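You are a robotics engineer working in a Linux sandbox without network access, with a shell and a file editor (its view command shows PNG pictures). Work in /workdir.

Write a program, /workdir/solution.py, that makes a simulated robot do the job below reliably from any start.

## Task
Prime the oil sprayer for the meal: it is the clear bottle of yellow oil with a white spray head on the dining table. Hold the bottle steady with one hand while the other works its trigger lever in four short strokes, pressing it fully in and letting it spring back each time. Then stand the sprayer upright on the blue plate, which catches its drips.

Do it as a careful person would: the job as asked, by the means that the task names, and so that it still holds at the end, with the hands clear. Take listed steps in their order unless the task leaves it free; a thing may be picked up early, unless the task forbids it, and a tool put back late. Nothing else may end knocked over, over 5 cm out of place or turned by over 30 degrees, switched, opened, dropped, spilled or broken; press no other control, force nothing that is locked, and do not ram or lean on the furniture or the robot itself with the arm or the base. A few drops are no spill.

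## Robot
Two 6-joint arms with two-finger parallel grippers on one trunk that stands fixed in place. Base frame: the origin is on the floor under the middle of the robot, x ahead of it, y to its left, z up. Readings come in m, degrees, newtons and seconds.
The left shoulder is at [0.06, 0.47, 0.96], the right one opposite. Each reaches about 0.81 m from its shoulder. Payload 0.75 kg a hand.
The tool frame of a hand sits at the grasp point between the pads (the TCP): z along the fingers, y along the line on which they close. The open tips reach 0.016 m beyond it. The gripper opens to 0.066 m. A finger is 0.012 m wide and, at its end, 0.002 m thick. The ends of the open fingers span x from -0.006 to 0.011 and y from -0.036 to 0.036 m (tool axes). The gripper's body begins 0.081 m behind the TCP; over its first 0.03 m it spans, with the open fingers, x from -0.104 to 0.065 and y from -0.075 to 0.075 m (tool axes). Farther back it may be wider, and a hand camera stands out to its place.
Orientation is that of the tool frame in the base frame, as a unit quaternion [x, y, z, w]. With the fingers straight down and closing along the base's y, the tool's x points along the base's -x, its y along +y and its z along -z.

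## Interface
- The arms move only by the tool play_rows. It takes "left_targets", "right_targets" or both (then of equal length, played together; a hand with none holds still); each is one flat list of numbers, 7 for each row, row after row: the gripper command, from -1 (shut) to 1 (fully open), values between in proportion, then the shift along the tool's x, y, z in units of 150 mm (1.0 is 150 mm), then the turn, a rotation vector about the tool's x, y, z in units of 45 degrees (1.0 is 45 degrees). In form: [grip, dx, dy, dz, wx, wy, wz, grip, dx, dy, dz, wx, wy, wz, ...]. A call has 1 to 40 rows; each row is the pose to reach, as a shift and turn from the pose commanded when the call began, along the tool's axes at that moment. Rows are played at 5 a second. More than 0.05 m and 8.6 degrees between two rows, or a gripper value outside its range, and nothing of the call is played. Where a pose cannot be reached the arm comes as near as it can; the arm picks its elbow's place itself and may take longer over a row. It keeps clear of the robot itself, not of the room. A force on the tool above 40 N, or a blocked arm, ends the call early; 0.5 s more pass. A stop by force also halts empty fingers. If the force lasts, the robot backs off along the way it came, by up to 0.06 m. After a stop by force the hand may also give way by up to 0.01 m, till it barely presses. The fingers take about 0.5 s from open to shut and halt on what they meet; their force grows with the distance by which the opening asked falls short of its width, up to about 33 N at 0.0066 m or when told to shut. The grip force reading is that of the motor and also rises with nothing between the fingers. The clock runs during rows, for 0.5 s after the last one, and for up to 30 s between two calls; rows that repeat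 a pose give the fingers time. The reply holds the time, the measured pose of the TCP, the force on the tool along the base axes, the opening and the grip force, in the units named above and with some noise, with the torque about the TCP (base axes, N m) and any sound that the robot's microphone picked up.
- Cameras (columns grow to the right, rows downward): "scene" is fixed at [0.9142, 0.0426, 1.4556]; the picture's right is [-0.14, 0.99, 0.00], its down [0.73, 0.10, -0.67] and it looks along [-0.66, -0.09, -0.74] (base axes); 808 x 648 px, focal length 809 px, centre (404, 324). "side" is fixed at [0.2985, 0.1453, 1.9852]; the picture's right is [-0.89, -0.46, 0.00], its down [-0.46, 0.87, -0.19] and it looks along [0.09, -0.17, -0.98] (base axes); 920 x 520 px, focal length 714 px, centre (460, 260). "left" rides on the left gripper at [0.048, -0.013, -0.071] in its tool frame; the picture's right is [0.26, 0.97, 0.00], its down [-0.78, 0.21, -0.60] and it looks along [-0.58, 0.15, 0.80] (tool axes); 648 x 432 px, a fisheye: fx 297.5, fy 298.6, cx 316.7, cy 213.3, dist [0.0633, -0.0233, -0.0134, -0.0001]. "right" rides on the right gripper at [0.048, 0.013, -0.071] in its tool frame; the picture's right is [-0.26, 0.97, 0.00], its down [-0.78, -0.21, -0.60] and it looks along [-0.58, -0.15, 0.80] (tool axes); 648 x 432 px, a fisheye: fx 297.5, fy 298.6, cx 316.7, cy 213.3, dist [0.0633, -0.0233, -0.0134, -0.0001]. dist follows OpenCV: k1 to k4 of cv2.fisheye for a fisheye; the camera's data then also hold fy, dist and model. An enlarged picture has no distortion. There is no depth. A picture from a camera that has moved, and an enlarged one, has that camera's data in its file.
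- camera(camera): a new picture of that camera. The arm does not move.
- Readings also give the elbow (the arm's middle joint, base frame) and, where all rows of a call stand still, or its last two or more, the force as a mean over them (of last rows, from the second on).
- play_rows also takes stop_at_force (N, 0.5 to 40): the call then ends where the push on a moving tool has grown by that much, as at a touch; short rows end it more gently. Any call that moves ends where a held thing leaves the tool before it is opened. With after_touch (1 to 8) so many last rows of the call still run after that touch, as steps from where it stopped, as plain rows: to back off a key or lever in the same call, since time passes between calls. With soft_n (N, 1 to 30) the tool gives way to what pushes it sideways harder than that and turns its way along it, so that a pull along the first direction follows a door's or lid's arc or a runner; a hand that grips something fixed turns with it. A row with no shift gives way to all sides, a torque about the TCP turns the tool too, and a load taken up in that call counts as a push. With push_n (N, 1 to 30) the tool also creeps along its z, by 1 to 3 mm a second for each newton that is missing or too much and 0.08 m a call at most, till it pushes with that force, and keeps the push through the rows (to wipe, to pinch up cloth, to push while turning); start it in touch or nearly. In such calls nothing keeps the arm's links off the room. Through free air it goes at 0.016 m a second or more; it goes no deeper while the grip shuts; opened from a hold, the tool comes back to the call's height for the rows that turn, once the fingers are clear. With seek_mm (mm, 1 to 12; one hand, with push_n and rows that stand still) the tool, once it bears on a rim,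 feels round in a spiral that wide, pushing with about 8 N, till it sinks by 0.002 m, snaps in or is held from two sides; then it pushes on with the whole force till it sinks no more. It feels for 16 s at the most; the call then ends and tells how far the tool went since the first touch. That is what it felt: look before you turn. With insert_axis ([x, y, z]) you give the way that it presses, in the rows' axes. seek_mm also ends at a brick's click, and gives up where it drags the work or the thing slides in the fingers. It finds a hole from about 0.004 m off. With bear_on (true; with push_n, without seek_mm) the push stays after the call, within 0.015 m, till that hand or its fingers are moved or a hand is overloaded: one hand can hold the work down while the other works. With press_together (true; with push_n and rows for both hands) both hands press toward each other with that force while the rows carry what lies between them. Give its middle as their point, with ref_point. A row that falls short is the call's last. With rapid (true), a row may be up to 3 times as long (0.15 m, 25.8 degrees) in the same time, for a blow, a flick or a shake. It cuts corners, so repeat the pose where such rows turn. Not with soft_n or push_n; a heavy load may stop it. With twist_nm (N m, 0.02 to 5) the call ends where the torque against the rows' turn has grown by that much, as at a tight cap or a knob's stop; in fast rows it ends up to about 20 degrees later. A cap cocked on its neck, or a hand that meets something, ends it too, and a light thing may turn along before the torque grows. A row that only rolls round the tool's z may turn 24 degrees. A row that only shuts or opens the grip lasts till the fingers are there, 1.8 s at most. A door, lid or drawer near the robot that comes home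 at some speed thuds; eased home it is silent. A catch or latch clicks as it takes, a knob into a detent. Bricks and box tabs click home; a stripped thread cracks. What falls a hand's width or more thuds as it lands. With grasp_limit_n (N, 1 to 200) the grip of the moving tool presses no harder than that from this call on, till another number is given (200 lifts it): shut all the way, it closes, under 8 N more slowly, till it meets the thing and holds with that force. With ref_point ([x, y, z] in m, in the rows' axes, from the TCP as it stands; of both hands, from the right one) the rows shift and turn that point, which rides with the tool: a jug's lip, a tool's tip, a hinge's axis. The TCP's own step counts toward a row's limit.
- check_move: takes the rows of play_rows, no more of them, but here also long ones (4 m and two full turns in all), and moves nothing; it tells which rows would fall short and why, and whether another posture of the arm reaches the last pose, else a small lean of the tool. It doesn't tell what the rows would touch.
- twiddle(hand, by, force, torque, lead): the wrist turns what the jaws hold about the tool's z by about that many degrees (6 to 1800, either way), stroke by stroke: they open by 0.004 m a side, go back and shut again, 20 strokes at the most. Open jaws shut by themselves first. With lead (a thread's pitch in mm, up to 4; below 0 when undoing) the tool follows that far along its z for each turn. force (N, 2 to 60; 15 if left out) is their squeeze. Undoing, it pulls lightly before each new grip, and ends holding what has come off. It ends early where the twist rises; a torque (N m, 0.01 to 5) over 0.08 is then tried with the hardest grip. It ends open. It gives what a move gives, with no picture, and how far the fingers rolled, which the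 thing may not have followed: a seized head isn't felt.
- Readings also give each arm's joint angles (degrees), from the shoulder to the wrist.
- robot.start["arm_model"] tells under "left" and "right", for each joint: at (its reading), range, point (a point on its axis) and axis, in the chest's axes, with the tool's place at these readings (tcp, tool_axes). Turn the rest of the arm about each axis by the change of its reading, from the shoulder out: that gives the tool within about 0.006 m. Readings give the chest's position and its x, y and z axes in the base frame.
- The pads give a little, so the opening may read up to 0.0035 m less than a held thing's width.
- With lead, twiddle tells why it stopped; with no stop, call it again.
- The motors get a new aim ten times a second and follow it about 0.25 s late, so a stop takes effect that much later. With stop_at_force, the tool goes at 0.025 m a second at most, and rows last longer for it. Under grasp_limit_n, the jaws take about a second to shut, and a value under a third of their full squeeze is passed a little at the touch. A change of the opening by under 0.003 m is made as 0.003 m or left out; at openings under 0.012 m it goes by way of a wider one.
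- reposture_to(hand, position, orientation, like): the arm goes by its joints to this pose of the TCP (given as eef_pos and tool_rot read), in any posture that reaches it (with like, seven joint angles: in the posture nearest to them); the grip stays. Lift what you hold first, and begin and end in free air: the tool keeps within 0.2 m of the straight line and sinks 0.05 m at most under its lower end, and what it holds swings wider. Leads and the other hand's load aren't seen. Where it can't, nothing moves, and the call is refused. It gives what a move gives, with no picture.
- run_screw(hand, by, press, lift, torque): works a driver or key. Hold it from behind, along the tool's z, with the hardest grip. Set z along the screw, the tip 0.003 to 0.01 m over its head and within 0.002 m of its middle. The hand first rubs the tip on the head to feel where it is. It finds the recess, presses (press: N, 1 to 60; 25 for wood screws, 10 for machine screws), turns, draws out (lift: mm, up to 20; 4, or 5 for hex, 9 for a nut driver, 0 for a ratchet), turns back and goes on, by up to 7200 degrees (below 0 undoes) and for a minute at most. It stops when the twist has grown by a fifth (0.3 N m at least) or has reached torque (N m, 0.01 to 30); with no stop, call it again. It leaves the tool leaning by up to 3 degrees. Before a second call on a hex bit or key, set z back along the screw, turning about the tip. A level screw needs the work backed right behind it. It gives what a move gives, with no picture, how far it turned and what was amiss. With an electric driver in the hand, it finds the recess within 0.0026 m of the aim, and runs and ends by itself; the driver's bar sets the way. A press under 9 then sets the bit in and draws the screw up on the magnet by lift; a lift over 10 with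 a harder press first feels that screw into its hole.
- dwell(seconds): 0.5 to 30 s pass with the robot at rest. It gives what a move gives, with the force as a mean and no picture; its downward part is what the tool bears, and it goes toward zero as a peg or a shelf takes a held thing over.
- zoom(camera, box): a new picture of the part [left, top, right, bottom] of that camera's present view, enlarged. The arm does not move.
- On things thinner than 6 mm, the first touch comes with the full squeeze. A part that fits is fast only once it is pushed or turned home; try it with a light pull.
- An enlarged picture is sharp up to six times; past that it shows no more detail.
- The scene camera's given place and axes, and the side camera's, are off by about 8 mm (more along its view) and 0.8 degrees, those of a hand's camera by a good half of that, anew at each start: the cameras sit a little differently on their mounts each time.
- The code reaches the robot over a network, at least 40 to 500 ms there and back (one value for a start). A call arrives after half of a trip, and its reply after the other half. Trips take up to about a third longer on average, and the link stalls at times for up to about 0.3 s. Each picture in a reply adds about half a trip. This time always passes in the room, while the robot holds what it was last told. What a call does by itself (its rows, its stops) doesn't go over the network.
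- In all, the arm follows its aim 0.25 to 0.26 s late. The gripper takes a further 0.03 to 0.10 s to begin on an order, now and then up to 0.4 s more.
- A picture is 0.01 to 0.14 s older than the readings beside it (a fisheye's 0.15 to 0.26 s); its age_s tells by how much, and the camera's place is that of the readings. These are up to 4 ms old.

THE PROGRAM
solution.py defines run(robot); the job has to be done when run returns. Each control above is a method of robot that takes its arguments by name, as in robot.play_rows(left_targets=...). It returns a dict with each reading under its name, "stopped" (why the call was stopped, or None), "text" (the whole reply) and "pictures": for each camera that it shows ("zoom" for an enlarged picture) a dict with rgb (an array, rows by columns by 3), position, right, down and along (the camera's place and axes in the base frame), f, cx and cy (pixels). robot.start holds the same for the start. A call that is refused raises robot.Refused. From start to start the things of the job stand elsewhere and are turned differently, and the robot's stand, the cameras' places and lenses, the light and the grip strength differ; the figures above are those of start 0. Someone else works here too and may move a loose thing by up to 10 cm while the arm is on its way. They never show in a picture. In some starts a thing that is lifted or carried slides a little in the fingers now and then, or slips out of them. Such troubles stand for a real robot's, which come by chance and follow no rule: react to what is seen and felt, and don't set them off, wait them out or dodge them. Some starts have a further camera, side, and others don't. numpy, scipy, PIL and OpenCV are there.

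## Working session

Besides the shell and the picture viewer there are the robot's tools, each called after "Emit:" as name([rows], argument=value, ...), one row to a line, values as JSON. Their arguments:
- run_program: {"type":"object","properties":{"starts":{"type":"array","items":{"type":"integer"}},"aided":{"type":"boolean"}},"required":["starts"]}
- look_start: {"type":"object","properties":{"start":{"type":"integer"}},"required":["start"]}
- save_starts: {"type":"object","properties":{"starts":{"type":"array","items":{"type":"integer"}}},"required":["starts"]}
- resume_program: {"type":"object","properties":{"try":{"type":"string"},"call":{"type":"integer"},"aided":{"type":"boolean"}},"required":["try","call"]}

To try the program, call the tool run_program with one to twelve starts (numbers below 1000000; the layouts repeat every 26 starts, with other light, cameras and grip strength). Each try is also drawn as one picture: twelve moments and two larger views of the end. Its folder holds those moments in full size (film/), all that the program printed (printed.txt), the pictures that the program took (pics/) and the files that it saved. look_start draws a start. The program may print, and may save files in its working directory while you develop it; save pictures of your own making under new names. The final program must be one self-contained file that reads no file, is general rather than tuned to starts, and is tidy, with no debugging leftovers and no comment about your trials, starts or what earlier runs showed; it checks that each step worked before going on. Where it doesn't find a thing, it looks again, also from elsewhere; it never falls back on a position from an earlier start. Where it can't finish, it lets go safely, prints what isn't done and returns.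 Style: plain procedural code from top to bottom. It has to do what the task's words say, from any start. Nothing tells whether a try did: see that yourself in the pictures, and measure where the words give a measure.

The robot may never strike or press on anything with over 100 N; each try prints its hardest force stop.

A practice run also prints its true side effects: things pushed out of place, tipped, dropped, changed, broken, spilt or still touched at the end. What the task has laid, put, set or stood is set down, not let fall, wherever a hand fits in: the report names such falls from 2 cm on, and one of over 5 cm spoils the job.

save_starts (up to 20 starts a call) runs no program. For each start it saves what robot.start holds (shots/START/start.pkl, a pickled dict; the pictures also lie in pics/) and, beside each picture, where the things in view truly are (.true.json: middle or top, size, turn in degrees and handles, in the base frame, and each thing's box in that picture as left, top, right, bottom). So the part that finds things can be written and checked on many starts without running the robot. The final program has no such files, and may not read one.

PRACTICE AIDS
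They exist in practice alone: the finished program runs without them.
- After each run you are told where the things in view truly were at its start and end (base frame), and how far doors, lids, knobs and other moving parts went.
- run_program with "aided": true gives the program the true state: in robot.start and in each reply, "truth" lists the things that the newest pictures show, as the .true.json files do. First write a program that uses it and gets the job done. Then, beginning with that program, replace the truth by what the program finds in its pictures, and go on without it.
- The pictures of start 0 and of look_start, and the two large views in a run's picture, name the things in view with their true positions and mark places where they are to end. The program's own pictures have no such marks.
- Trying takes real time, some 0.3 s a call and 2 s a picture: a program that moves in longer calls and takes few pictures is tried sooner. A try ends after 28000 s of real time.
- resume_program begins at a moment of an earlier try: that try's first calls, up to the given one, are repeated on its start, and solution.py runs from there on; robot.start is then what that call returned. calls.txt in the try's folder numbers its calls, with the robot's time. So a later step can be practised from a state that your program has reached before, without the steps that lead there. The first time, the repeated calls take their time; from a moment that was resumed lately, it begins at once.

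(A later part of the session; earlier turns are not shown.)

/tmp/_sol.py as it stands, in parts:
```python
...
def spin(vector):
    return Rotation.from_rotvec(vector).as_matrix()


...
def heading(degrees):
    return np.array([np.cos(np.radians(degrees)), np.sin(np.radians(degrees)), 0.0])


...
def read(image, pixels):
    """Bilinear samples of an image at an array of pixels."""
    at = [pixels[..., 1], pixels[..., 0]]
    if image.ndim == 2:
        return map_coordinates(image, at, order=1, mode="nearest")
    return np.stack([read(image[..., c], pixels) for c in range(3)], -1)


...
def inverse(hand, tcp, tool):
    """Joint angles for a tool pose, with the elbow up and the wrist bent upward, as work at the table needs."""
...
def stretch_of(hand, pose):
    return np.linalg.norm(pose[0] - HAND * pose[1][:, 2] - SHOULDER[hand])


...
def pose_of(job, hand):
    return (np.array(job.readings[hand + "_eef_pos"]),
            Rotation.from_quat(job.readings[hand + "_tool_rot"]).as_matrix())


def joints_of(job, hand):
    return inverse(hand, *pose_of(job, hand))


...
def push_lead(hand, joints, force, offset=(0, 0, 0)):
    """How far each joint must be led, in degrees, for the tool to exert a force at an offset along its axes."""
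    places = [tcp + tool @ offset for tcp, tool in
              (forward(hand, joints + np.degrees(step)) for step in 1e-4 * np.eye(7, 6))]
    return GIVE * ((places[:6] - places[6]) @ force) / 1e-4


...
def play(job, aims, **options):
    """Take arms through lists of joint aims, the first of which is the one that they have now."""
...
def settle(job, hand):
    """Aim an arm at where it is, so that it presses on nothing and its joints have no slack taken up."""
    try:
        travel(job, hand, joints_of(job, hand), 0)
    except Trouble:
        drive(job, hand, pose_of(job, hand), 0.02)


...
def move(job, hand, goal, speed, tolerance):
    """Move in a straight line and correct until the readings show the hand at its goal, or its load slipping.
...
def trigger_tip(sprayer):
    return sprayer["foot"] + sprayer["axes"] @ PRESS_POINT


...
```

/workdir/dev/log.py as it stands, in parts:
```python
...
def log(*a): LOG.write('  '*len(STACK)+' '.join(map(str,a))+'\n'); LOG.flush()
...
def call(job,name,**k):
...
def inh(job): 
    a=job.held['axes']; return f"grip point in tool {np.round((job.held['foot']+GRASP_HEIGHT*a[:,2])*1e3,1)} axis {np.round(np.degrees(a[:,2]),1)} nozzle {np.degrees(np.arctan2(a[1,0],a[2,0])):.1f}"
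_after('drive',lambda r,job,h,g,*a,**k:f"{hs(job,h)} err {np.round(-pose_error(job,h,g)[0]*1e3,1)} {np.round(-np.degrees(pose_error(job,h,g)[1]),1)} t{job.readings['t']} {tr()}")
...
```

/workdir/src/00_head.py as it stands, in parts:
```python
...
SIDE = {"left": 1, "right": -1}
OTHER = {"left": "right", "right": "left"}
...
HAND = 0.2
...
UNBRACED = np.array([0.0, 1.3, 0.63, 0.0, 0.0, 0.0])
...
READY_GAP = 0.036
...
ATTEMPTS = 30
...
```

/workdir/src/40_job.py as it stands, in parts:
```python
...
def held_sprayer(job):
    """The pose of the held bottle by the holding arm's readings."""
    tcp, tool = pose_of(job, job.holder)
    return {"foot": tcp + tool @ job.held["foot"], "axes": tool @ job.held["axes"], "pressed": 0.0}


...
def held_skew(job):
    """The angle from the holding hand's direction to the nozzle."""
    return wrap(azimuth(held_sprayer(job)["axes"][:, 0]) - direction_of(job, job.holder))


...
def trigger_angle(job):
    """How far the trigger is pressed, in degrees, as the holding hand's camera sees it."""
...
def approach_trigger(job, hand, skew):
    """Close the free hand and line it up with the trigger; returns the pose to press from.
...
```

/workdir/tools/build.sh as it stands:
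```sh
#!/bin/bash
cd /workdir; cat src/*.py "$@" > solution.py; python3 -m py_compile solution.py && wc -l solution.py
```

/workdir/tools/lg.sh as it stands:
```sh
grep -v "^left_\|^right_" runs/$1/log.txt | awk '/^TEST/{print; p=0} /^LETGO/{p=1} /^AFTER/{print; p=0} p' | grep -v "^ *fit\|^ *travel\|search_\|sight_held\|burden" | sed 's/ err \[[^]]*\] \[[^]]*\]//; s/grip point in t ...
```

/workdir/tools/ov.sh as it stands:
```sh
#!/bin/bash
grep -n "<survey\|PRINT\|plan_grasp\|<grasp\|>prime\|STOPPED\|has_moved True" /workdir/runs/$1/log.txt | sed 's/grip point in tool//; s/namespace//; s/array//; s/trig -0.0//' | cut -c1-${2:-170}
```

```bash
cd /workdir; cp -r src bak/src_run056
cat > dev/strokes.py <<'E'

# ======== dev: many strokes
class Done(BaseException): pass
def press(job,hand,side,push,rows,hold):
    holder, (tcp, tool) = job.holder, pose_of(job, hand)
    outward, axis = side * pose_of(job, holder)[1][:, 1], held_sprayer(job)["axes"][:, 2]
    joints = {name: joints_of(job, name) for name in SIDE}
    brace = {hand: push_lead(hand, joints[hand], -outward), holder: push_lead(holder, joints[holder], outward, trigger_tip(job.held))}
    now = rest = {name: joints[name] + job.lead[name] for name in SIDE}
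    rad=heading(joints[hand][0]); tan=heading(joints[hand][0]+90)
    def F():
        f=np.array(job.readings[hand+'_force']); return np.round([f@rad,f@tan,f[2]]).astype(int)
    f0=F(); t0=job.readings['t']
    swung = spin(side * (READY_GAP - 0.002 + 0.0006 * push) / HAND * axis) @ tool
    leads = {name: push * brace[name] for name in SIDE}
    aims = {name: rest[name] + leads[name] - np.clip(leads[name], -UNBRACED, UNBRACED) for name in SIDE}
    aims[hand] += inverse(hand, tcp + HAND * (swung - tool)[:, 2], swung) - joints[hand]
    stopped = play(job, {name: list(np.linspace(now[name], aims[name], rows+1))+[aims[name]]*hold for name in SIDE})
    f1=F(); dq=joints_of(job,hand)-joints[hand]
    log('S',rows,hold,push,'rest',f0,'end',f1,'dq',np.round(dq,2),'daim',np.round(aims[hand]-rest[hand],2),'trig',TRUTH['oil sprayer trigger'].get('now'),'dt',round(job.readings['t']-t0,1),(stopped or '')[:30])
    now = {name: joints_of(job, name) + job.lead[name] for name in SIDE} if stopped else aims
    if not stopped and rows==4:
        seq=[]
        for k in range(3):
            call(job,'dwell',seconds=0.5); seq.append(F())
        log('D',*seq)
    play(job, {name: np.linspace(now[name], rest[name], 5) for name in SIDE})
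def prime(job):
    hand, skew = OTHER[job.holder], held_skew(job)
    place, attitude = approach_trigger(job, hand, skew)
    place -= trigger_tip(held_sprayer(job))
    log('STRETCH',stretch_of(hand,(place+trigger_tip(held_sprayer(job)),attitude)),stretch_of(job.holder,pose_of(job,job.holder)))
    for k in range(45):
        if k%9==0: trigger_angle(job)
        move(job, hand, (place + trigger_tip(held_sprayer(job)), attitude), 0.08, 0.003)
        settle(job, hand)
        press(job,hand,np.sign(skew),22,*[(2,0),(4,0),(10,2)][k%3])
    raise Done
_run2=run
def run(robot):
    try: _run2(robot)
    except Done: pass
E
tools/build.sh dev/log.py dev/strokes.py
```

```text
1691 solution.py
```

Emit:
run_program(starts=[225,272,56], aided=true)

```text
start 225: the program ran to its end; ended at 174 s after 101 calls; force stops 0; side effects: oil sprayer is still touched; picture: runs/057_start225/film.png
truly, at the start (base frame, m): oil sprayer middle [0.526, -0.168, 0.87], turned 101.0 degrees; oil sprayer trigger middle [0.533, -0.205, 0.943], turned to -0.0 degrees (shut 0.0, open 20.0); side plate middle [0.525, 0.064, 0.761], turned 0.0 degrees
truly, at the end (base frame, m): oil sprayer middle [0.524, -0.103, 0.908], turned -2.0 degrees; oil sprayer trigger middle [0.485, -0.103, 0.98], turned to -0.0 degrees (shut 0.0, open 20.0); side plate middle [0.525, 0.064, 0.761], turned 0.0 degrees; mug middle [0.674, -0.367, 0.798], turned -110.0 degrees; tea jug middle [0.879, -0.105, 0.807], turned -70.0 degrees; napkin middle [0.84, 0.14, 0.75], its own corners [[1.0, -0.02, 0.75], [1.0, 0.3, 0.75], [0.68, 0.3, 0.75], [0.68, -0.02, 0.75]], 100% lying open
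truly, parts that move: oil sprayer trigger turns from 0 (shut) to 20 (open) degrees: -0 at the start, -0 to -0 on the way, -0 at the end
EXC AttributeError("'types.SimpleNamespace' object has no attribute 'push'")

start 272: the program ran to its end; ended at 165 s after 99 calls; force stops 0; side effects: oil sprayer is still touched; picture: runs/057_start272/film.png
truly, at the start (base frame, m): oil sprayer middle [0.594, -0.167, 0.87], turned -135.0 degrees; oil sprayer trigger middle [0.62, -0.14, 0.943], turned to -0.0 degrees (shut 0.0, open 20.0); side plate middle [0.51, 0.07, 0.761], turned 90.0 degrees; mug middle [0.624, -0.367, 0.798], turned -110.0 degrees
truly, at the end (base frame, m): oil sprayer middle [0.493, -0.128, 0.914], turned -20.0 degrees; oil sprayer trigger middle [0.456, -0.112, 0.986], turned to -0.0 degrees (shut 0.0, open 20.0); side plate middle [0.51, 0.07, 0.761], turned 90.0 degrees; mug middle [0.624, -0.367, 0.798], turned -110.0 degrees; tea jug middle [0.829, -0.105, 0.807], turned -70.0 degrees; napkin middle [0.79, 0.14, 0.75], its own corners [[0.95, -0.02, 0.75], [0.95, 0.3, 0.75], [0.63, 0.3, 0.75], [0.63, -0.02, 0.75]], 100% lying open
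truly, parts that move: oil sprayer trigger turns from 0 (shut) to 20 (open) degrees: -0 at the start, -0 to -0 on the way, -0 at the end
EXC AttributeError("'types.SimpleNamespace' object has no attribute 'push'")

start 56: the program ran to its end; ended at 85 s after 42 calls; force stops 0; side effects: oil sprayer is still touched; picture: runs/057_start56/film.png
truly, at the start (base frame, m): oil sprayer middle [0.536, -0.122, 0.87], turned -62.0 degrees; oil sprayer trigger middle [0.519, -0.089, 0.943], turned to -0.0 degrees (shut 0.0, open 20.0); side plate middle [0.51, 0.07, 0.761], turned 90.0 degrees; mug middle [0.624, -0.367, 0.798], turned -110.0 degrees
truly, at the end (base frame, m): oil sprayer middle [0.495, -0.112, 0.91], turned -15.0 degrees; oil sprayer trigger middle [0.457, -0.101, 0.982], turned to -0.0 degrees (shut 0.0, open 20.0); side plate middle [0.51, 0.07, 0.761], turned 90.0 degrees; mug middle [0.624, -0.367, 0.798], turned -110.0 degrees; tea jug middle [0.829, -0.105, 0.807], turned -70.0 degrees; napkin middle [0.79, 0.14, 0.75], its own corners [[0.95, -0.02, 0.75], [0.95, 0.3, 0.75], [0.63, 0.3, 0.75], [0.63, -0.02, 0.75]], 100% lying open
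truly, parts that move: oil sprayer trigger turns from 0 (shut) to 20 (open) degrees: -0 at the start, -0 to -0 on the way, -0 at the end
EXC AttributeError("'types.SimpleNamespace' object has no attribute 'push'")
```

```bash
cd /workdir; sed -i 's/^    hand, skew = OTHER\[job.holder\], held_skew(job)$/    hand, skew = OTHER[job.holder], held_skew(job); job.push=22/' dev/strokes.py; tools/build.sh dev/log.py dev/strokes.py
```

```text
1691 solution.py
```

Emit:
run_program(starts=[225,272,56], aided=true)

```text
start 225: the program ran to its end; ended at 2972 s after 1747 calls; force stops 0; side effects: none; picture: runs/058_start225/film.png
truly, at the start (base frame, m): oil sprayer middle [0.526, -0.168, 0.87], turned 101.0 degrees; oil sprayer trigger middle [0.533, -0.205, 0.943], turned to -0.0 degrees (shut 0.0, open 20.0); side plate middle [0.525, 0.064, 0.761], turned 0.0 degrees
truly, at the end (base frame, m): oil sprayer middle [0.523, -0.13, 0.87], turned 0.0 degrees; oil sprayer trigger middle [0.486, -0.131, 0.943], turned to -0.0 degrees (shut 0.0, open 20.0); side plate middle [0.525, 0.064, 0.761], turned 0.0 degrees
truly, parts that move: oil sprayer trigger turns from 0 (shut) to 20 (open) degrees: -0 at the start, -0 to -0 on the way, -0 at the end
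Starting again: row 1 steps farther than a row can; nothing moved
Starting again: row 1 steps farther than a row can; nothing moved
Starting again: row 1 steps farther than a row can; nothing moved
Starting again: row 1 steps farther than a row can; nothing moved
Starting again: row 1 steps farther than a row can; nothing moved
Starting again: row 1 steps farther than a row can; nothing moved
Starting again: row 1 steps farther than a row can; nothing moved
Starting again: row 1 steps farther than a row can; nothing moved
Starting again: the sprayer is not where it was
Starting again: row 1 steps farther than a row can; nothing moved
Starting again: row 1 steps farther than a row can; nothing moved
Starting again: row 1 steps farther than a row can; nothing moved
Starting again: row 1 steps farther than a row can; nothing moved
Starting again: row 1 steps farther than a row can; nothing moved
Not done: 4 of the 4 strokes are missing.
Not done: the sprayer is not seen standing on the blue plate.

start 272: the program ran to its end; ended at 2967 s after 1805 calls; force stops 0; side effects: none; picture: runs/058_start272/film.png
truly, at the start (base frame, m): oil sprayer middle [0.594, -0.167, 0.87], turned -135.0 degrees; oil sprayer trigger middle [0.62, -0.14, 0.943], turned to -0.0 degrees (shut 0.0, open 20.0); side plate middle [0.51, 0.07, 0.761], turned 90.0 degrees; mug middle [0.624, -0.367, 0.798], turned -110.0 degrees
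truly, at the end (base frame, m): oil sprayer middle [0.458, -0.106, 0.87], turned 2.0 degrees; oil sprayer trigger middle [0.42, -0.107, 0.943], turned to -0.0 degrees (shut 0.0, open 20.0); side plate middle [0.51, 0.07, 0.761], turned 90.0 degrees
truly, parts that move: oil sprayer trigger turns from 0 (shut) to 20 (open) degrees: -0 at the start, -0 to -0 on the way, -0 at the end
Starting again: row 1 steps farther than a row can; nothing moved
Starting again: row 1 steps farther than a row can; nothing moved
Starting again: row 1 steps farther than a row can; nothing moved
Starting again: row 1 steps farther than a row can; nothing moved
Starting again: row 1 steps farther than a row can; nothing moved
Starting again: row 1 steps farther than a row can; nothing moved
Starting again: row 1 steps farther than a row can; nothing moved
Starting again: row 1 steps farther than a row can; nothing moved
Starting again: row 1 steps farther than a row can; nothing moved
Starting again: row 1 steps farther than a row can; nothing moved
Starting again: row 1 steps farther than a row can; nothing moved
Starting again: row 1 steps farther than a row can; nothing moved
Starting again: row 1 steps farther than a row can; nothing moved
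Starting again: row 1 steps farther than a row can; nothing moved
Starting again: row 1 steps farther than a row can; nothing moved
Starting again: row 1 steps farther than a row can; nothing moved
Starting again: row 1 steps farther than a row can; nothing moved
Not done: 4 of the 4 strokes are missing.
Not done: the sprayer is not seen standing on the blue plate.

start 56: the program ran to its end; ended at 3183 s after 1625 calls; force stops 0; side effects: none; picture: runs/058_start56/film.png
truly, at the start (base frame, m): oil sprayer middle [0.536, -0.122, 0.87], turned -62.0 degrees; oil sprayer trigger middle [0.519, -0.089, 0.943], turned to -0.0 degrees (shut 0.0, open 20.0); side plate middle [0.51, 0.07, 0.761], turned 90.0 degrees; mug middle [0.624, -0.367, 0.798], turned -110.0 degrees
truly, at the end (base frame, m): oil sprayer middle [0.51, -0.1, 0.87], turned -17.0 degrees; oil sprayer trigger middle [0.474, -0.089, 0.943], turned to -0.0 degrees (shut 0.0, open 20.0); side plate middle [0.51, 0.07, 0.761], turned 90.0 degrees
truly, parts that move: oil sprayer trigger turns from 0 (shut) to 20 (open) degrees: -0 at the start, -0 to -0 on the way, -0 at the end
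Starting again: row 1 steps farther than a row can; nothing moved
Starting again: row 1 steps farther than a row can; nothing moved
Starting again: row 1 steps farther than a row can; nothing moved
Starting again: row 1 steps farther than a row can; nothing moved
Starting again: row 1 steps farther than a row can; nothing moved
Starting again: row 1 steps farther than a row can; nothing moved
Starting again: row 1 steps farther than a row can; nothing moved
Starting again: row 1 steps farther than a row can; nothing moved
Starting again: row 1 steps farther than a row can; nothing moved
Not done: 4 of the 4 strokes are missing.
Not done: the sprayer is not seen standing on the blue plate.
```

```bash
cd /workdir; sed -i 's/\[(2,0),(4,0),(10,2)\]\[k%3\]/[(4,0),(10,2),(4,3)][k%3]/' dev/strokes.py; python3 - <<'E'
s=open('/workdir/dev/strokes.py').read()
s=s.replace("        press(job,hand,np.sign(skew),22,*[(4,0),(10,2),(4,3)][k%3])\n","        try: press(job,hand,np.sign(skew),22,*[(4,0),(10,2),(4,3)][k%3])\n        except job.robot.Refused as e: log('REFUSED',e); raise Done\n")
s=s.replace("if not stopped and rows==4:","if not stopped and hold==0:")
s=s.replace("def run(robot):\n    try: _run2(robot)","def run(robot):\n    global ATTEMPTS\n    ATTEMPTS=5\n    try: _run2(robot)")
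open('/workdir/dev/strokes.py','w').write(s)
E
tail -22 dev/strokes.py; tools/build.sh dev/log.py dev/strokes.py; python3 tools/t_lean.py 058; grep -c "^>stand" runs/058_*/log.txt; grep -c "^>release" runs/058_*/log.txt
```

```text
        for k in range(3):
            call(job,'dwell',seconds=0.5); seq.append(F())
        log('D',*seq)
    play(job, {name: np.linspace(now[name], rest[name], 5) for name in SIDE})
def prime(job):
    hand, skew = OTHER[job.holder], held_skew(job); job.push=22
    place, attitude = approach_trigger(job, hand, skew)
    place -= trigger_tip(held_sprayer(job))
    log('STRETCH',stretch_of(hand,(place+trigger_tip(held_sprayer(job)),attitude)),stretch_of(job.holder,pose_of(job,job.holder)))
    for k in range(45):
        if k%9==0: trigger_angle(job)
        move(job, hand, (place + trigger_tip(held_sprayer(job)), attitude), 0.08, 0.003)
        settle(job, hand)
        try: press(job,hand,np.sign(skew),22,*[(4,0),(10,2),(4,3)][k%3])
        except job.robot.Refused as e: log('REFUSED',e); raise Done
    raise Done
_run2=run
def run(robot):
    global ATTEMPTS
    ATTEMPTS=5
    try: _run2(robot)
    except Done: pass
1694 solution.py
runs/058_start225/log.txt:28
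runs/058_start272/log.txt:29
runs/058_start56/log.txt:29
runs/058_start225/log.txt:28
runs/058_start272/log.txt:29
runs/058_start56/log.txt:29Traceback (most recent call last):
  File "/workdir/tools/t_lean.py", line 23, in <module>
    a=np.array([g[2:] for g in G if g[1]==h and g[5]<2]); n=np.hypot(a[:,1],a[:,2])
                                                                     ~^^^^^
IndexError: too many indices for array: array is 1-dimensional, but 2 were indexed
```

Emit:
run_program(starts=[225,272,56], aided=true)

```text
start 225: the program ran to its end; ended at 509 s after 314 calls; force stops 3, the hardest at 40 N; side effects: oil sprayer tipped; picture: runs/059_start225/film.png
truly, at the start (base frame, m): oil sprayer middle [0.526, -0.168, 0.87], turned 101.0 degrees; oil sprayer trigger middle [0.533, -0.205, 0.943], turned to -0.0 degrees (shut 0.0, open 20.0); side plate middle [0.525, 0.064, 0.761], turned 0.0 degrees
truly, at the end (base frame, m): oil sprayer middle [0.509, 0.013, 0.798], turned -3.0 degrees; oil sprayer trigger middle [0.477, 0.087, 0.812], turned to -0.0 degrees (shut 0.0, open 20.0); side plate middle [0.525, 0.064, 0.761], turned 0.0 degrees
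truly, parts that move: oil sprayer trigger turns from 0 (shut) to 20 (open) degrees: -0 at the start, -0 to 20 on the way, -0 at the end
Starting again: a move of the left hand was stopped: stopped in row 5 (left hand): the force on the tool passed its limit at 40 N (the readings are from after the stop); the commanded pose is now the measured one
Not done: 4 of the 4 strokes are missing.
Not done: the sprayer is not seen standing on the blue plate.

start 272: the program ran to its end; ended at 507 s after 337 calls; force stops 0; side effects: oil sprayer is still touched; picture: runs/059_start272/film.png
truly, at the start (base frame, m): oil sprayer middle [0.594, -0.167, 0.87], turned -135.0 degrees; oil sprayer trigger middle [0.62, -0.14, 0.943], turned to -0.0 degrees (shut 0.0, open 20.0); side plate middle [0.51, 0.07, 0.761], turned 90.0 degrees; mug middle [0.624, -0.367, 0.798], turned -110.0 degrees
truly, at the end (base frame, m): oil sprayer middle [0.491, -0.119, 0.92], turned -22.0 degrees; oil sprayer trigger middle [0.475, -0.074, 0.987], turned to -0.0 degrees (shut 0.0, open 20.0); side plate middle [0.51, 0.07, 0.761], turned 90.0 degrees; mug middle [0.624, -0.367, 0.798], turned -110.0 degrees; tea jug middle [0.829, -0.105, 0.807], turned -70.0 degrees; napkin middle [0.79, 0.14, 0.75], its own corners [[0.95, -0.02, 0.75], [0.95, 0.3, 0.75], [0.63, 0.3, 0.75], [0.63, -0.02, 0.75]], 100% lying open
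truly, parts that move: oil sprayer trigger turns from 0 (shut) to 20 (open) degrees: -0 at the start, -0 to 20 on the way, -0 at the end

start 56: the program ran to its end; ended at 517 s after 285 calls; force stops 2, the hardest at 40 N; side effects: oil sprayer is still touched; oil sprayer trigger is still touched; picture: runs/059_start56/film.png
truly, at the start (base frame, m): oil sprayer middle [0.536, -0.122, 0.87], turned -62.0 degrees; oil sprayer trigger middle [0.519, -0.089, 0.943], turned to -0.0 degrees (shut 0.0, open 20.0); side plate middle [0.51, 0.07, 0.761], turned 90.0 degrees; mug middle [0.624, -0.367, 0.798], turned -110.0 degrees
truly, at the end (base frame, m): oil sprayer middle [0.477, -0.101, 0.906], turned -7.0 degrees; oil sprayer trigger middle [0.439, -0.108, 0.978], turned to -0.0 degrees (shut 0.0, open 20.0); side plate middle [0.51, 0.07, 0.761], turned 90.0 degrees; mug middle [0.624, -0.367, 0.798], turned -110.0 degrees; tea jug middle [0.829, -0.105, 0.807], turned -70.0 degrees; napkin middle [0.79, 0.14, 0.75], its own corners [[0.95, -0.02, 0.75], [0.95, 0.3, 0.75], [0.63, 0.3, 0.75], [0.63, -0.02, 0.75]], 100% lying open
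truly, parts that move: oil sprayer trigger turns from 0 (shut) to 20 (open) degrees: -0 at the start, -0 to 20 on the way, -0 at the end
```

```bash
cd /workdir; for s in 225 272 56; do echo == $s; grep -h "^ *S \|^ *D \|STRETCH\|REFUSED\|PRINT" runs/059_start$s/log.txt | sed 's/^ *//; s/daim.*trig/trig/' | cut -c1-150 | head -34; done
```

```text
== 225
STRETCH 0.5676524743313884 0.49337899538534485
S 4 0 22 rest [-9 -1  0] end [  1 -14   2] dq [-0.04  0.02  0.02 -3.98 12.56  0.96] trig 20.0 dt 1.5 
D [  6 -14   0] [-13 -15   1] [-12 -16   1]
S 10 2 22 rest [-5  0  0] end [  0 -12   2] dq [ 0.25  0.03  0.1  -3.77 13.35  1.12] trig 20.0 dt 3.1 
S 4 3 22 rest [-6  0  0] end [ -8 -13   2] dq [ 0.22 -0.08  0.09 -3.4  13.17  1.25] trig 20.0 dt 2.1 
S 4 0 22 rest [-7  0 -1] end [-21 -12   1] dq [ 0.42 -0.08  0.25 -3.18 12.83  0.95] trig 20.0 dt 1.4 
D [-25 -13   1] [-22 -13   1] [-22 -13   0]
S 10 2 22 rest [-6  0  0] end [  1 -13   0] dq [ 0.36  0.08  0.12 -3.73 13.04  1.12] trig 20.0 dt 3.1 
S 4 3 22 rest [-10   1   0] end [  3 -13   2] dq [ 0.23 -0.07  0.32 -3.75 13.25  1.35] trig 20.0 dt 2.1 
S 4 0 22 rest [-6  1  0] end [-14 -13   2] dq [ 0.48 -0.03  0.08 -3.49 13.11  1.21] trig 20.0 dt 1.5 
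D [-14 -12   2] [-14 -13   3] [-15 -13   2]
S 10 2 22 rest [-8  0  1] end [-12  -4   1] dq [-0.17  0.03 -0.33 -2.51 11.15  0.06] trig 1.3 dt 2.9 stopped in row 11 (left hand):
S 4 3 22 rest [-3  1  0] end [-10  -3   1] dq [-0.77 -0.01 -0.12 -3.8  12.35  0.51] trig 3.1 dt 2.2 stopped in row 7 (left hand): 
S 4 0 22 rest [-4  1  0] end [-22 -15   2] dq [-0.31  0.08 -0.1  -3.17 12.78  0.78] trig 20.0 dt 1.5 
D [-28 -15   0] [-27 -16   3] [-26 -16   2]
S 10 2 22 rest [-3  0  0] end [-15 -13   1] dq [ 0.27 -0.06  0.06 -3.32 12.95  1.06] trig 20.0 dt 3.1 
S 4 3 22 rest [-9 -1 -1] end [ -6 -13   1] dq [ 0.35  0.02 -0.07 -3.84 13.04  1.43] trig 20.0 dt 2.1 
S 4 0 22 rest [-5  0  0] end [  0 -13   2] dq [ 0.43 -0.    0.08 -4.07 12.5   1.82] trig 20.0 dt 1.5 
D [ -5 -14   0] [ -6 -14   0] [ -7 -15   0]
S 10 2 22 rest [-2  0  0] end [-32 -12   1] dq [ 0.74  0.07  0.04 -3.81 12.71  2.01] trig 20.0 dt 3.0 
S 4 3 22 rest [-7  1 -1] end [ -6 -12   2] dq [ 0.65  0.   -0.   -4.05 13.58  2.12] trig 20.0 dt 2.1 
S 4 0 22 rest [-1  1  0] end [-16 -11   2] dq [ 0.76 -0.06  0.2  -3.47 12.71  1.65] trig 20.0 dt 1.5 
D [-18 -12   2] [-17 -12   2] [-17 -13   2]
S 10 2 22 rest [-1 -1  1] end [-12 -11   2] dq [ 1.01 -0.06  0.04 -3.51 12.91  1.6 ] trig 20.0 dt 3.1 
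PRINT Starting again: a move of the left hand was stopped: stopped in row 5 (left hand): the force on the tool passed its limit at 40 N (the readings 
PRINT Not done: 4 of the 4 strokes are missing.
PRINT Not done: the sprayer is not seen standing on the blue plate.
== 272
STRETCH 0.5621964466642126 0.41798661306150936
S 4 0 22 rest [-16  -1   0] end [-18 -15   3] dq [-0.08  0.09 -0.17 -5.54 12.32  2.26] trig 20.0 dt 1.3 
D [-23 -15   2] [-16 -15   1] [-17 -15   2]
S 10 2 22 rest [-6  1  0] end [-12 -14   1] dq [ 0.2   0.1  -0.14 -5.49 12.5   2.57] trig 20.0 dt 2.9 
S 4 3 22 rest [1 0 0] end [-21 -15   2] dq [ 0.23 -0.02 -0.07 -5.22 12.59  2.11] trig 20.0 dt 2.0 
S 4 0 22 rest [-4  1 -1] end [-13 -14   1] dq [ 0.42  0.04 -0.04 -5.64 12.16  2.59] trig 20.0 dt 1.4 
D [-20 -14   0] [-20 -14   0] [-20 -14   0]
S 10 2 22 rest [-2  1  0] end [ -7 -13   1] dq [ 0.43 -0.01  0.19 -5.68 12.72  2.69] trig 20.0 dt 2.9 
S 4 3 22 rest [-13   1   0] end [-17 -13   1] dq [ 0.48  0.03 -0.1  -5.36 12.67  2.48] trig 20.0 dt 2.0 
S 4 0 22 rest [-3  1  0] end [ -6 -14   0] dq [ 0.49  0.06  0.04 -5.13 12.64  2.41] trig 20.0 dt 1.4 
D [ -8 -13   0] [ -7 -13   0] [ -9 -14   0]
S 10 2 22 rest [-4  1 -1] end [ -7 -13   1] dq [ 0.64  0.    0.01 -6.02 12.65  3.36] trig 15.8 dt 3.0 
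S 4 3 22 rest [-8  1  0] end [-16 -15   0] dq [ 0.53  0.19 -0.4  -5.34 12.77  2.88] trig 14.2 dt 1.9 
S 4 0 22 rest [-7  1 -1] end [ -8 -13   0] dq [ 0.28  0.01  0.02 -2.24 11.7  -3.7 ] trig 20.0 dt 1.3 
D [ -9 -14   1] [ -9 -14  -1] [-10 -14  -1]
S 10 2 22 rest [-14   0   0] end [-15 -13   2] dq [ 0.23  0.03 -0.07 -2.03 12.12 -4.29] trig 20.0 dt 3.0 
S 4 3 22 rest [-6  1 -1] end [-22 -13   1] dq [ 0.5  -0.02 -0.15 -1.53 11.85 -4.52] trig 20.0 dt 2.0 
S 4 0 22 rest [-14   0  -1] end [-23 -12   2] dq [ 0.41  0.09 -0.18 -1.64 11.57 -4.36] trig 20.0 dt 1.3 
D [-20 -14   1] [-20 -13   1] [-19 -13   2]
S 10 2 22 rest [-14   1  -1] end [ -4 -13   0] dq [ 0.33  0.01 -0.04 -2.16 11.99 -3.75] trig 20.0 dt 3.0 
S 4 3 22 rest [-15   0   0] end [-13 -14   0] dq [ 0.24  0.03 -0.01 -2.14 12.17 -3.67] trig 20.0 dt 2.0 
S 4 0 22 rest [-12   0   0] end [-23 -14   0] dq [ 0.33  0.06 -0.13 -1.51 11.63 -3.97] trig 20.0 dt 1.4 
D [-21 -14   0] [-21 -13   0] [-21 -14   1]
S 10 2 22 rest [-17  -1   1] end [ -5 -13   1] dq [ 0.35  0.02 -0.08 -1.88 12.05 -3.39] trig 17.5 dt 3.0 
S 4 3 22 rest [-11   0  -1] end [-17 -14   1] dq [ 0.19  0.01  0.05 -2.23 11.97 -3.46] trig 19.9 dt 2.0 
S 4 0 22 rest [-6  1  0] end [-24 -12   1] dq [ 0.57  0.09 -0.22 -1.27 11.19 -5.52] trig 19.7 dt 1.4 
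D [-23 -12   1] [-24 -13   0] [-22 -13  -1]
S 10 2 22 rest [-11   1  -2] end [-11 -12   3] dq [ 0.33  0.08 -0.14 -1.63 11.46 -5.18] trig 19.9 dt 3.0 
S 4 3 22 rest [-6  1 -1] end [ -9 -12   1] dq [ 0.53  0.02 -0.   -1.86 11.44 -4.89] trig 20.0 dt 2.0 
S 4 0 22 rest [-5  0  0] end [ -9 -12   2] dq [ 0.53 -0.09  0.1  -1.66 11.4  -4.78] trig 20.0 dt 1.3 
D [ -7 -12   1] [ -8 -12   1] [-24 -14   0]
S 10 2 22 rest [-13   0   0] end [-20 -13   1] dq [ 0.39 -0.15  0.25 -1.79 11.42 -5.12] trig 19.9 dt 3.0 
S 4 3 22 rest [-9  0  0] end [ -9 -15   2] dq [ 0.42  0.15 -0.36 -1.29 11.13 -5.  ] trig 19.9 dt 2.0 
S 4 0 22 rest [-7  2  0] end [ -4 -12   1] dq [ 0.55  0.06  0.04 -1.85 11.14 -4.72] trig 20.0 dt 1.4 
== 56
STRETCH 0.5555006175604089 0.4279443337850672
S 4 0 22 rest [-6  1 -1] end [-29 -13   2] dq [ 0.23 -0.08 -0.13 -4.78 12.05  0.23] trig 20.0 dt 2.0 
D [-26 -13   2] [-24 -14   2] [-23 -13   1]
S 10 2 22 rest [-13  -1  -1] end [-17 -13   1] dq [ 0.5   0.    0.22 -5.32 12.34  1.96] trig 20.0 dt 3.3 
S 4 3 22 rest [-13   0  -1] end [-29 -11   1] dq [ 0.53  0.14 -0.14 -5.11 12.47  1.33] trig 20.0 dt 2.2 
S 4 0 22 rest [-15   1   0] end [-21 -11   1] dq [ 0.52 -0.   -0.01 -4.77 12.23  1.17] trig 20.0 dt 1.7 
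D [-11 -11   1] [-12 -11   1] [-12 -12   1]
S 10 2 22 rest [-14   0   0] end [-30 -11   1] dq [ 0.37  0.05 -0.15 -4.51 12.64  0.4 ] trig 20.0 dt 3.5 
S 4 3 22 rest [-12   0  -1] end [-27 -12   3] dq [ 0.36  0.17 -0.24 -4.98 12.3   1.02] trig 20.0 dt 2.3 
S 4 0 22 rest [-14  -2   1] end [-22 -11   1] dq [ 0.46  0.   -0.1  -4.06 12.48  0.68] trig 20.0 dt 1.7 
D [-20 -12   0] [-19 -12   1] [-19 -12   1]
S 10 2 22 rest [-14   1  -1] end [-22 -12   2] dq [ 0.25 -0.08  0.41 -5.19 12.73  1.3 ] trig 20.0 dt 3.4 
S 4 3 22 rest [-16   0  -1] end [-29 -11   1] dq [ 0.44 -0.09  0.09 -4.34 12.23  0.73] trig 20.0 dt 2.3 
S 4 0 22 rest [-18   0   0] end [-19 -12   2] dq [-0.08 -0.19  0.37 -3.87 13.19  0.29] trig 20.0 dt 1.7 
D [-20 -14   2] [-18 -13   2] [-19 -13   2]
S 10 2 22 rest [-17   1  -1] end [-22 -13   2] dq [ 0.01 -0.08  0.2  -4.1  12.78  0.44] trig 20.0 dt 3.2 
S 4 3 22 rest [-8 -1  0] end [-18 -11   1] dq [ 0.3  -0.01  0.13 -3.49 12.6   0.24] trig 20.0 dt 2.3 
S 4 0 22 rest [-14  -1  -1] end [-24 -12   1] dq [ 0.16 -0.16  0.36 -3.78 12.93 -0.08] trig 20.0 dt 1.9 
D [-15 -12   1] [-14 -12   0] [-16 -12   2]
S 10 2 22 rest [-9  1 -2] end [-15 -12   1] dq [ 0.14  0.05  0.08 -4.06 12.85  0.36] trig 20.0 dt 3.4 
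S 4 3 22 rest [-17   0  -1] end [-9 -2  1] dq [-0.4   0.03 -0.5  -2.2  11.38 -0.7 ] trig 2.3 dt 1.9 stopped in row 6 (left hand): 
S 4 0 22 rest [-13   0   0] end [ -7 -13   1] dq [-0.13  0.04 -0.03 -4.49 12.48  0.44] trig 20.0 dt 1.6 
D [  1 -14   0] [ -2 -14   0] [ -4 -14   0]
S 10 2 22 rest [-6  0  0] end [-18 -13   2] dq [ 0.19  0.05 -0.09 -4.91 12.29  0.54] trig 20.0 dt 3.3 
S 4 3 22 rest [-12   1   0] end [ -5 -12   1] dq [ 0.1  -0.09  0.25 -5.59 12.81  1.47] trig 20.0 dt 2.3 
S 4 0 22 rest [-6  1 -1] end [-34 -13   2] dq [ 0.11 -0.05 -0.16 -4.01 12.64  0.54] trig 20.0 dt 1.7 
D [-25 -13   2] [-25 -12   2] [-25 -13   1]
S 10 2 22 rest [-5  1 -1] end [-25 -13   0] dq [-0.02 -0.12  0.11 -4.48 12.96  0.69] trig 20.0 dt 3.2 
S 4 3 22 rest [-13   0  -1] end [-20 -12   2] dq [ 0.04 -0.13  0.36 -5.25 12.57  1.41] trig 20.0 dt 2.4 
S 4 0 22 rest [-5  0  0] end [-18 -12   4] dq [ 0.23  0.03 -0.41 -4.64 12.23  0.99] trig 20.0 dt 1.7 
D [-16 -13   3] [-17 -13   2] [-15 -13   3]
S 10 2 22 rest [-14   0  -1] end [-12 -13   2] dq [-0.01 -0.06  0.29 -5.13 12.95  1.65] trig 20.0 dt 3.3 
S 4 3 22 rest [-6  0 -2] end [-14 -13   2] dq [ 0.   -0.02 -0.01 -4.4  12.69  0.67] trig 20.0 dt 2.3 
S 4 0 22 rest [-4  1  0] end [-20 -13   2] dq [ 0.18 -0.07  0.06 -4.48 12.55  0.8 ] trig 20.0 dt 1.7 
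```

```bash
cd /workdir; grep -v "^left_\|^right_" runs/059_start225/log.txt > /tmp/l.txt; n=$(grep -n "PRINT Starting" /tmp/l.txt | head -1 | cut -d: -f1); sed -n "$((n-14)),$((n+75))p" /tmp/l.txt | sed 's/grip point in tool//; s/ trig -0.0//; s/daim.*trig/trig/; s/ err \[[^]]*\] \[[^]]*\]//' | cut -c1-190
```

```text
drive l [ 0.424 -0.102  0.958] F[-3  3  0] o0.0 t309.9 [true (0.511,-0.096,0.777) nz -173 tilt 11]
travel l [ 0.424 -0.102  0.958] F[-1  1  0] o0.0 err [-0.1 -0.  -0.1] q[43.4, 51.5, 0.0, 59.9, -87.1, -56.2, 62.0] t310.8
S 10 2 22 rest [-2  0  0] end [-32 -12   1] dq [ 0.74  0.07  0.04 -3.81 12.71  2.01] trig 20.0 dt 3.0 
drive l [ 0.423 -0.104  0.96 ] F[-5  5  1] o0.0 t317.3 [true (0.511,-0.095,0.777) nz -172 tilt 12]
travel l [ 0.422 -0.104  0.959] F[-5  6 -1] o0.0 err [-0.1  0.2 -0.9] q[43.5, 51.7, 0.0, 58.9, -88.8, -56.4, 63.8] t318.2
S 4 3 22 rest [-7  1 -1] end [ -6 -12   2] dq [ 0.65  0.   -0.   -4.05 13.58  2.12] trig 20.0 dt 2.1 
travel l [ 0.426 -0.103  0.959] F[0 1 0] o0.0 err [-0.2  0.1 -0.2] q[43.4, 51.7, 0.0, 58.9, -88.6, -55.8, 63.4] t322.9
S 4 0 22 rest [-1  1  0] end [-16 -11   2] dq [ 0.76 -0.06  0.2  -3.47 12.71  1.65] trig 20.0 dt 1.5 
D [-18 -12   2] [-17 -12   2] [-17 -13   2]
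drive l [ 0.423 -0.104  0.958] F[-2  2  0] o0.0 t331.2 [true (0.511,-0.096,0.776) nz -170 tilt 15]
travel l [ 0.423 -0.104  0.958] F[-2  0  1] o0.0 err [ 0.  -0.1  0.3] q[43.5, 51.6, 0.0, 59.3, -87.9, -56.1, 62.9] t332.1
S 10 2 22 rest [-1 -1  1] end [-12 -11   2] dq [ 1.01 -0.06  0.04 -3.51 12.91  1.6 ] trig 20.0 dt 3.1 
STOPPED play_rows stopped in row 5 (left hand): the force on the tool passed its limit at 40 N (the readings are from after the stop); the commanded pose is now the measured one | t: 338.3
drive l [ 0.432 -0.084  0.952] F[-14  14  -1] o0.0034 t338.3 [true (0.491,-0.086,0.777) nz -174 tilt 12]
PRINT Starting again: a move of the left hand was stopped: stopped in row 5 (left hand): the force on the tool passed its limit at 40 N (the readings are from after the stop); the commanded 
>withdraw #204 left
  drive l [ 0.428 -0.081  0.95 ] F[-4  6  1] o0.0 t340.2 [true (0.485,-0.080,0.775) nz -172 tilt 11]
  drive l [ 0.423 -0.001  0.946] F[-6  4 -2] o0.0 t343.7 [true (0.492,-0.075,0.780) nz -168 tilt 25]
  >rise #206 left
    travel l [ 0.43  -0.004  1.154] F[-1  2 -8] o0.0 err [ 1.1  0.4 -1.5] q[34.9, 26.7, 0.0, 72.9, -84.2, -63.5, 48.6] t344.8
    set_grip l [ 0.429 -0.004  1.155] F[ 4 -3 -5] o0.0658 [true (0.492,-0.075,0.780) nz -168 tilt 25]
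  <rise [true (0.492,-0.075,0.780) nz -168 tilt 25]
>stand #208
  >carry #208 [0.521 0.07  0.75 ] 60
    drive r [ 0.518 -0.036  0.896] F[10  6 -9] o0.0557 t350.2 [true (0.500,-0.022,0.780) nz -178 tilt 29]
    drive r [ 0.518 -0.036  0.913] F[-4 -1 -7] o0.0557 t352.1 [true (0.501,-0.022,0.796) nz -178 tilt 29]
    fit [47] foot [ 0.5135 -0.0895  0.8085] lean [ 1.8 25.2] nz 172.6 q [0.3, 0.29, 0.71]
    fit [47] foot [ 0.5127 -0.0725  0.8176] lean [ 2.4 22.2] nz 172.2 q [0.25, 0.45, 0.89]
    fit [47] foot [ 0.4893 -0.1016  0.8348] lean [10.1 31.6] nz 170.5 q [0.28, 0.45, 0.56]
  >straighten #211
    fit [48] foot [ 0.5124 -0.0767  0.8045] lean [ 2.2 21.7] nz 172.2 q [0.24, 0.32, 0.87]
    fit [48] foot [ 0.5126 -0.0772  0.8051] lean [ 2.  22.2] nz 172.4 q [0.28, 0.31, 0.84]
    fit [48] foot [ 0.4995 -0.0929  0.8367] lean [ 7.4 30. ] nz 171.5 q [0.25, 0.42, 0.63]
  >set_down #212
    drive r [ 0.518 -0.035  0.911] F[-3 -3 -4] o0.0557 t357.2 [true (0.500,-0.021,0.793) nz -178 tilt 28]
    drive r [ 0.519 -0.036  0.901] F[-10  -5  -2] o0.0557 t359.9 [true (0.500,-0.021,0.784) nz -178 tilt 28]
    drive r [ 0.52  -0.034  0.893] F[ 0  1 -3] o0.0557 t362.6 [true (0.502,-0.020,0.775) nz -178 tilt 28]
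    drive r [ 0.519 -0.035  0.88 ] F[ 6  2 -4] o0.0557 t365.5 [true (0.500,-0.021,0.763) nz -178 tilt 28]
    drive r [ 0.518 -0.035  0.87 ] F[-1 -1 -3] o0.0557 t368.3 [true (0.499,-0.020,0.753) nz -178 tilt 28]
    drive r [ 0.52  -0.034  0.866] F[ 0  0 -2] o0.0557 t371.0 [true (0.501,-0.019,0.749) nz -178 tilt 28]
    drive r [ 0.522 -0.033  0.865] F[1 2 1] o0.0557 t374.1 [true (0.502,-0.018,0.749) nz -179 tilt 29]
  fit [49] foot [ 0.5287 -0.0451  0.7698] lean [-2.7  0.6] nz 171.3 q [0.22, 0.28, 0.62]
  fit [49] foot [ 0.5199 -0.0738  0.7496] lean [ 0.8 20.4] nz 171.6 q [0.11, 0.3, 0.7]
  fit [49] foot [ 0.54   -0.0524  0.7679] lean [-19.3   7.8] nz 171.0 q [0.31, 0.66, 0.32]
  travel r [ 0.522 -0.033  0.865] F[-1 -2  0] o0.0557 err [-0.1  0.1  0. ] q[30.0, 49.1, 0.0, 81.4, -74.1, -50.2, 46.3] t376.4
  set_grip r [ 0.522 -0.032  0.865] F[0 0 0] o0.0658 [true (0.513,0.013,0.741) nz 177 tilt 96]
  fit [50] foot [ 0.5483 -0.0275  0.7549] lean [-8.4 -6.9] nz 170.7 q [0.12, 0.15, 0.43]
  fit [50] foot [ 0.5219 -0.0162  0.7634] lean [-0.5 -9.4] nz 171.6 q [0.26, 0.2, 0.2]
>release #223 right
  drive r [ 0.518 -0.058  0.861] F[ 7  4 -6] o0.0658 t381.2 [true (0.513,0.013,0.741) nz 177 tilt 96]
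  fit [51] foot [ 0.5325 -0.0595  0.7346] lean [-4.1  1.2] nz 171.3 q [0.04, 0.28, 0.46]
  fit [51] foot [ 0.5237 -0.0305  0.7812] lean [-1.9 -6.8] nz 171.4 q [0.23, 0.23, 0.27]
  >unhook #225 right
  drive r [ 0.513 -0.082  0.86 ] F[ 6  3 -4] o0.0658 t384.4 [true (0.513,0.013,0.741) nz 177 tilt 96]
  fit [52] foot [ 0.5559 -0.0607  0.7404] lean [-10.    2.9] nz 171.2 q [0.06, 0.2, 0.53]
  fit [52] foot [ 0.5061 -0.017   0.7347] lean [-1.6 -8.1] nz 171.4 q [0.48, 0.27, 0.44]
  >unhook #227 right
  drive r [ 0.508 -0.107  0.86 ] F[ 4  1 -4] o0.0658 t388.0 [true (0.513,0.013,0.741) nz 177 tilt 96]
  fit [53] foot [ 0.5588 -0.057   0.7536] lean [-10.   -0.6] nz 171.0 q [0.22, 0.23, 0.7]
  fit [53] foot [0.5289 0.0111 0.7465] lean [ -2.5 -19.7] nz 171.5 q [0.66, 0.22, 0.51]
  >unhook #229 right
  drive r [ 0.505 -0.132  0.86 ] F[ 5  1 -5] o0.0658 t391.3 [true (0.513,0.013,0.741) nz 177 tilt 96]
  fit [54] foot [ 0.5659 -0.0399  0.7539] lean [-12.4  -9.6] nz 169.9 q [0.16, 0.24, 0.65]
  fit [54] foot [ 0.5257 -0.0152  0.746 ] lean [ -2.2 -18.9] nz 171.6 q [0.75, 0.31, 0.53]
  >unhook #231 right
    drive r [ 0.511 -0.133  0.864] F[ 3  2 -2] o0.0658 t394.4 [true (0.513,0.013,0.741) nz 177 tilt 96]
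    fit [55] foot [ 0.5191 -0.0064  0.7535] lean [ -0.7 -19.7] nz 172.1 q [0.1, 0.34, 0.33]
    fit [55] foot [ 0.5338 -0.013   0.7505] lean [ -3.3 -19.5] nz 171.2 q [0.69, 0.3, 0.53]
    drive r [ 0.516 -0.134  0.867] F[ 4  0 -3] o0.0658 t397.4 [true (0.513,0.013,0.741) nz 177 tilt 96]
    fit [56] foot [ 0.5558 -0.0405  0.7523] lean [ -9.7 -11.4] nz 168.9 q [0.16, 0.31, 0.78]
    fit [56] foot [ 0.5328 -0.0144  0.7522] lean [ -2.5 -22.4] nz 171.7 q [0.66, 0.22, 0.52]
    drive r [ 0.517 -0.133  0.855] F[-3 -1 -1] o0.0658 t400.9 [true (0.513,0.013,0.741) nz 177 tilt 96]
    fit [57] foot [ 0.5615 -0.0044  0.7481] lean [-11.  -23.8] nz 168.4 q [0.19, 0.33, 0.65]
    fit [57] foot [ 0.5383 -0.0053  0.7458] lean [ -2.5 -22.7] nz 171.6 q [0.71, 0.21, 0.47]
    drive r [ 0.515 -0.133  0.856] F[-5 -1 -1] o0.0658 t403.9 [true (0.513,0.013,0.741) nz 177 tilt 96]
    fit [58] foot [ 0.5592 -0.0243  0.7435] lean [ -9.4 -15.9] nz 169.1 q [0.18, 0.3, 0.58]
    fit [58] foot [ 0.5387 -0.0132  0.7426] lean [ -3.8 -19.6] nz 171.0 q [0.67, 0.3, 0.56]
    drive r [ 0.521 -0.133  0.86 ] F[-2 -1 -1] o0.0658 t406.9 [true (0.513,0.013,0.741) nz 177 tilt 96]
    fit [59] foot [ 0.5558 -0.0124  0.7461] lean [ -8.9 -21.5] nz 169.2 q [0.14, 0.31, 0.68]
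    fit [59] foot [ 0.5472 -0.0146  0.7454] lean [ -4.9 -19.4] nz 170.6 q [0.63, 0.29, 0.53]
    drive r [ 0.519 -0.132  0.861] F[ 4  1 -4] o0.0658 t410.1 [true (0.513,0.013,0.741) nz 177 tilt 96]
    fit [60] foot [ 0.5559 -0.0083  0.7467] lean [ -9.4 -25.8] nz 169.2 q [0.2, 0.36, 0.63]
    fit [60] foot [ 0.542  -0.0163  0.7433] lean [ -4.  -20.3] nz 171.0 q [0.7, 0.22, 0.53]
  drive r [ 0.517 -0.156  0.861] F[10  1 -6] o0.0658 t413.3 [true (0.513,0.013,0.741) nz 177 tilt 96]
  fit [61] foot [ 0.5543 -0.0358  0.7565] lean [ -7.4 -13.4] nz 169.7 q [0.19, 0.25, 0.73]
  fit [61] foot [ 0.5105 -0.0319  0.7471] lean [ -1.3 -20.2] nz 171.9 q [0.75, 0.39, 0.57]
  >unhook #245 right
    drive r [ 0.511 -0.154  0.86 ] F[ 0  1 -3] o0.0658 t416.4 [true (0.513,0.013,0.741) nz 177 tilt 96]
    fit [62] foot [ 0.5011 -0.0213  0.7488] lean [  4.1 -24.1] nz 174.1 q [0.07, 0.3, 0.37]
    fit [62] foot [ 0.5006 -0.0133  0.754 ] lean [  0.1 -24.9] nz 172.7 q [0.8, 0.32, 0.6]
```

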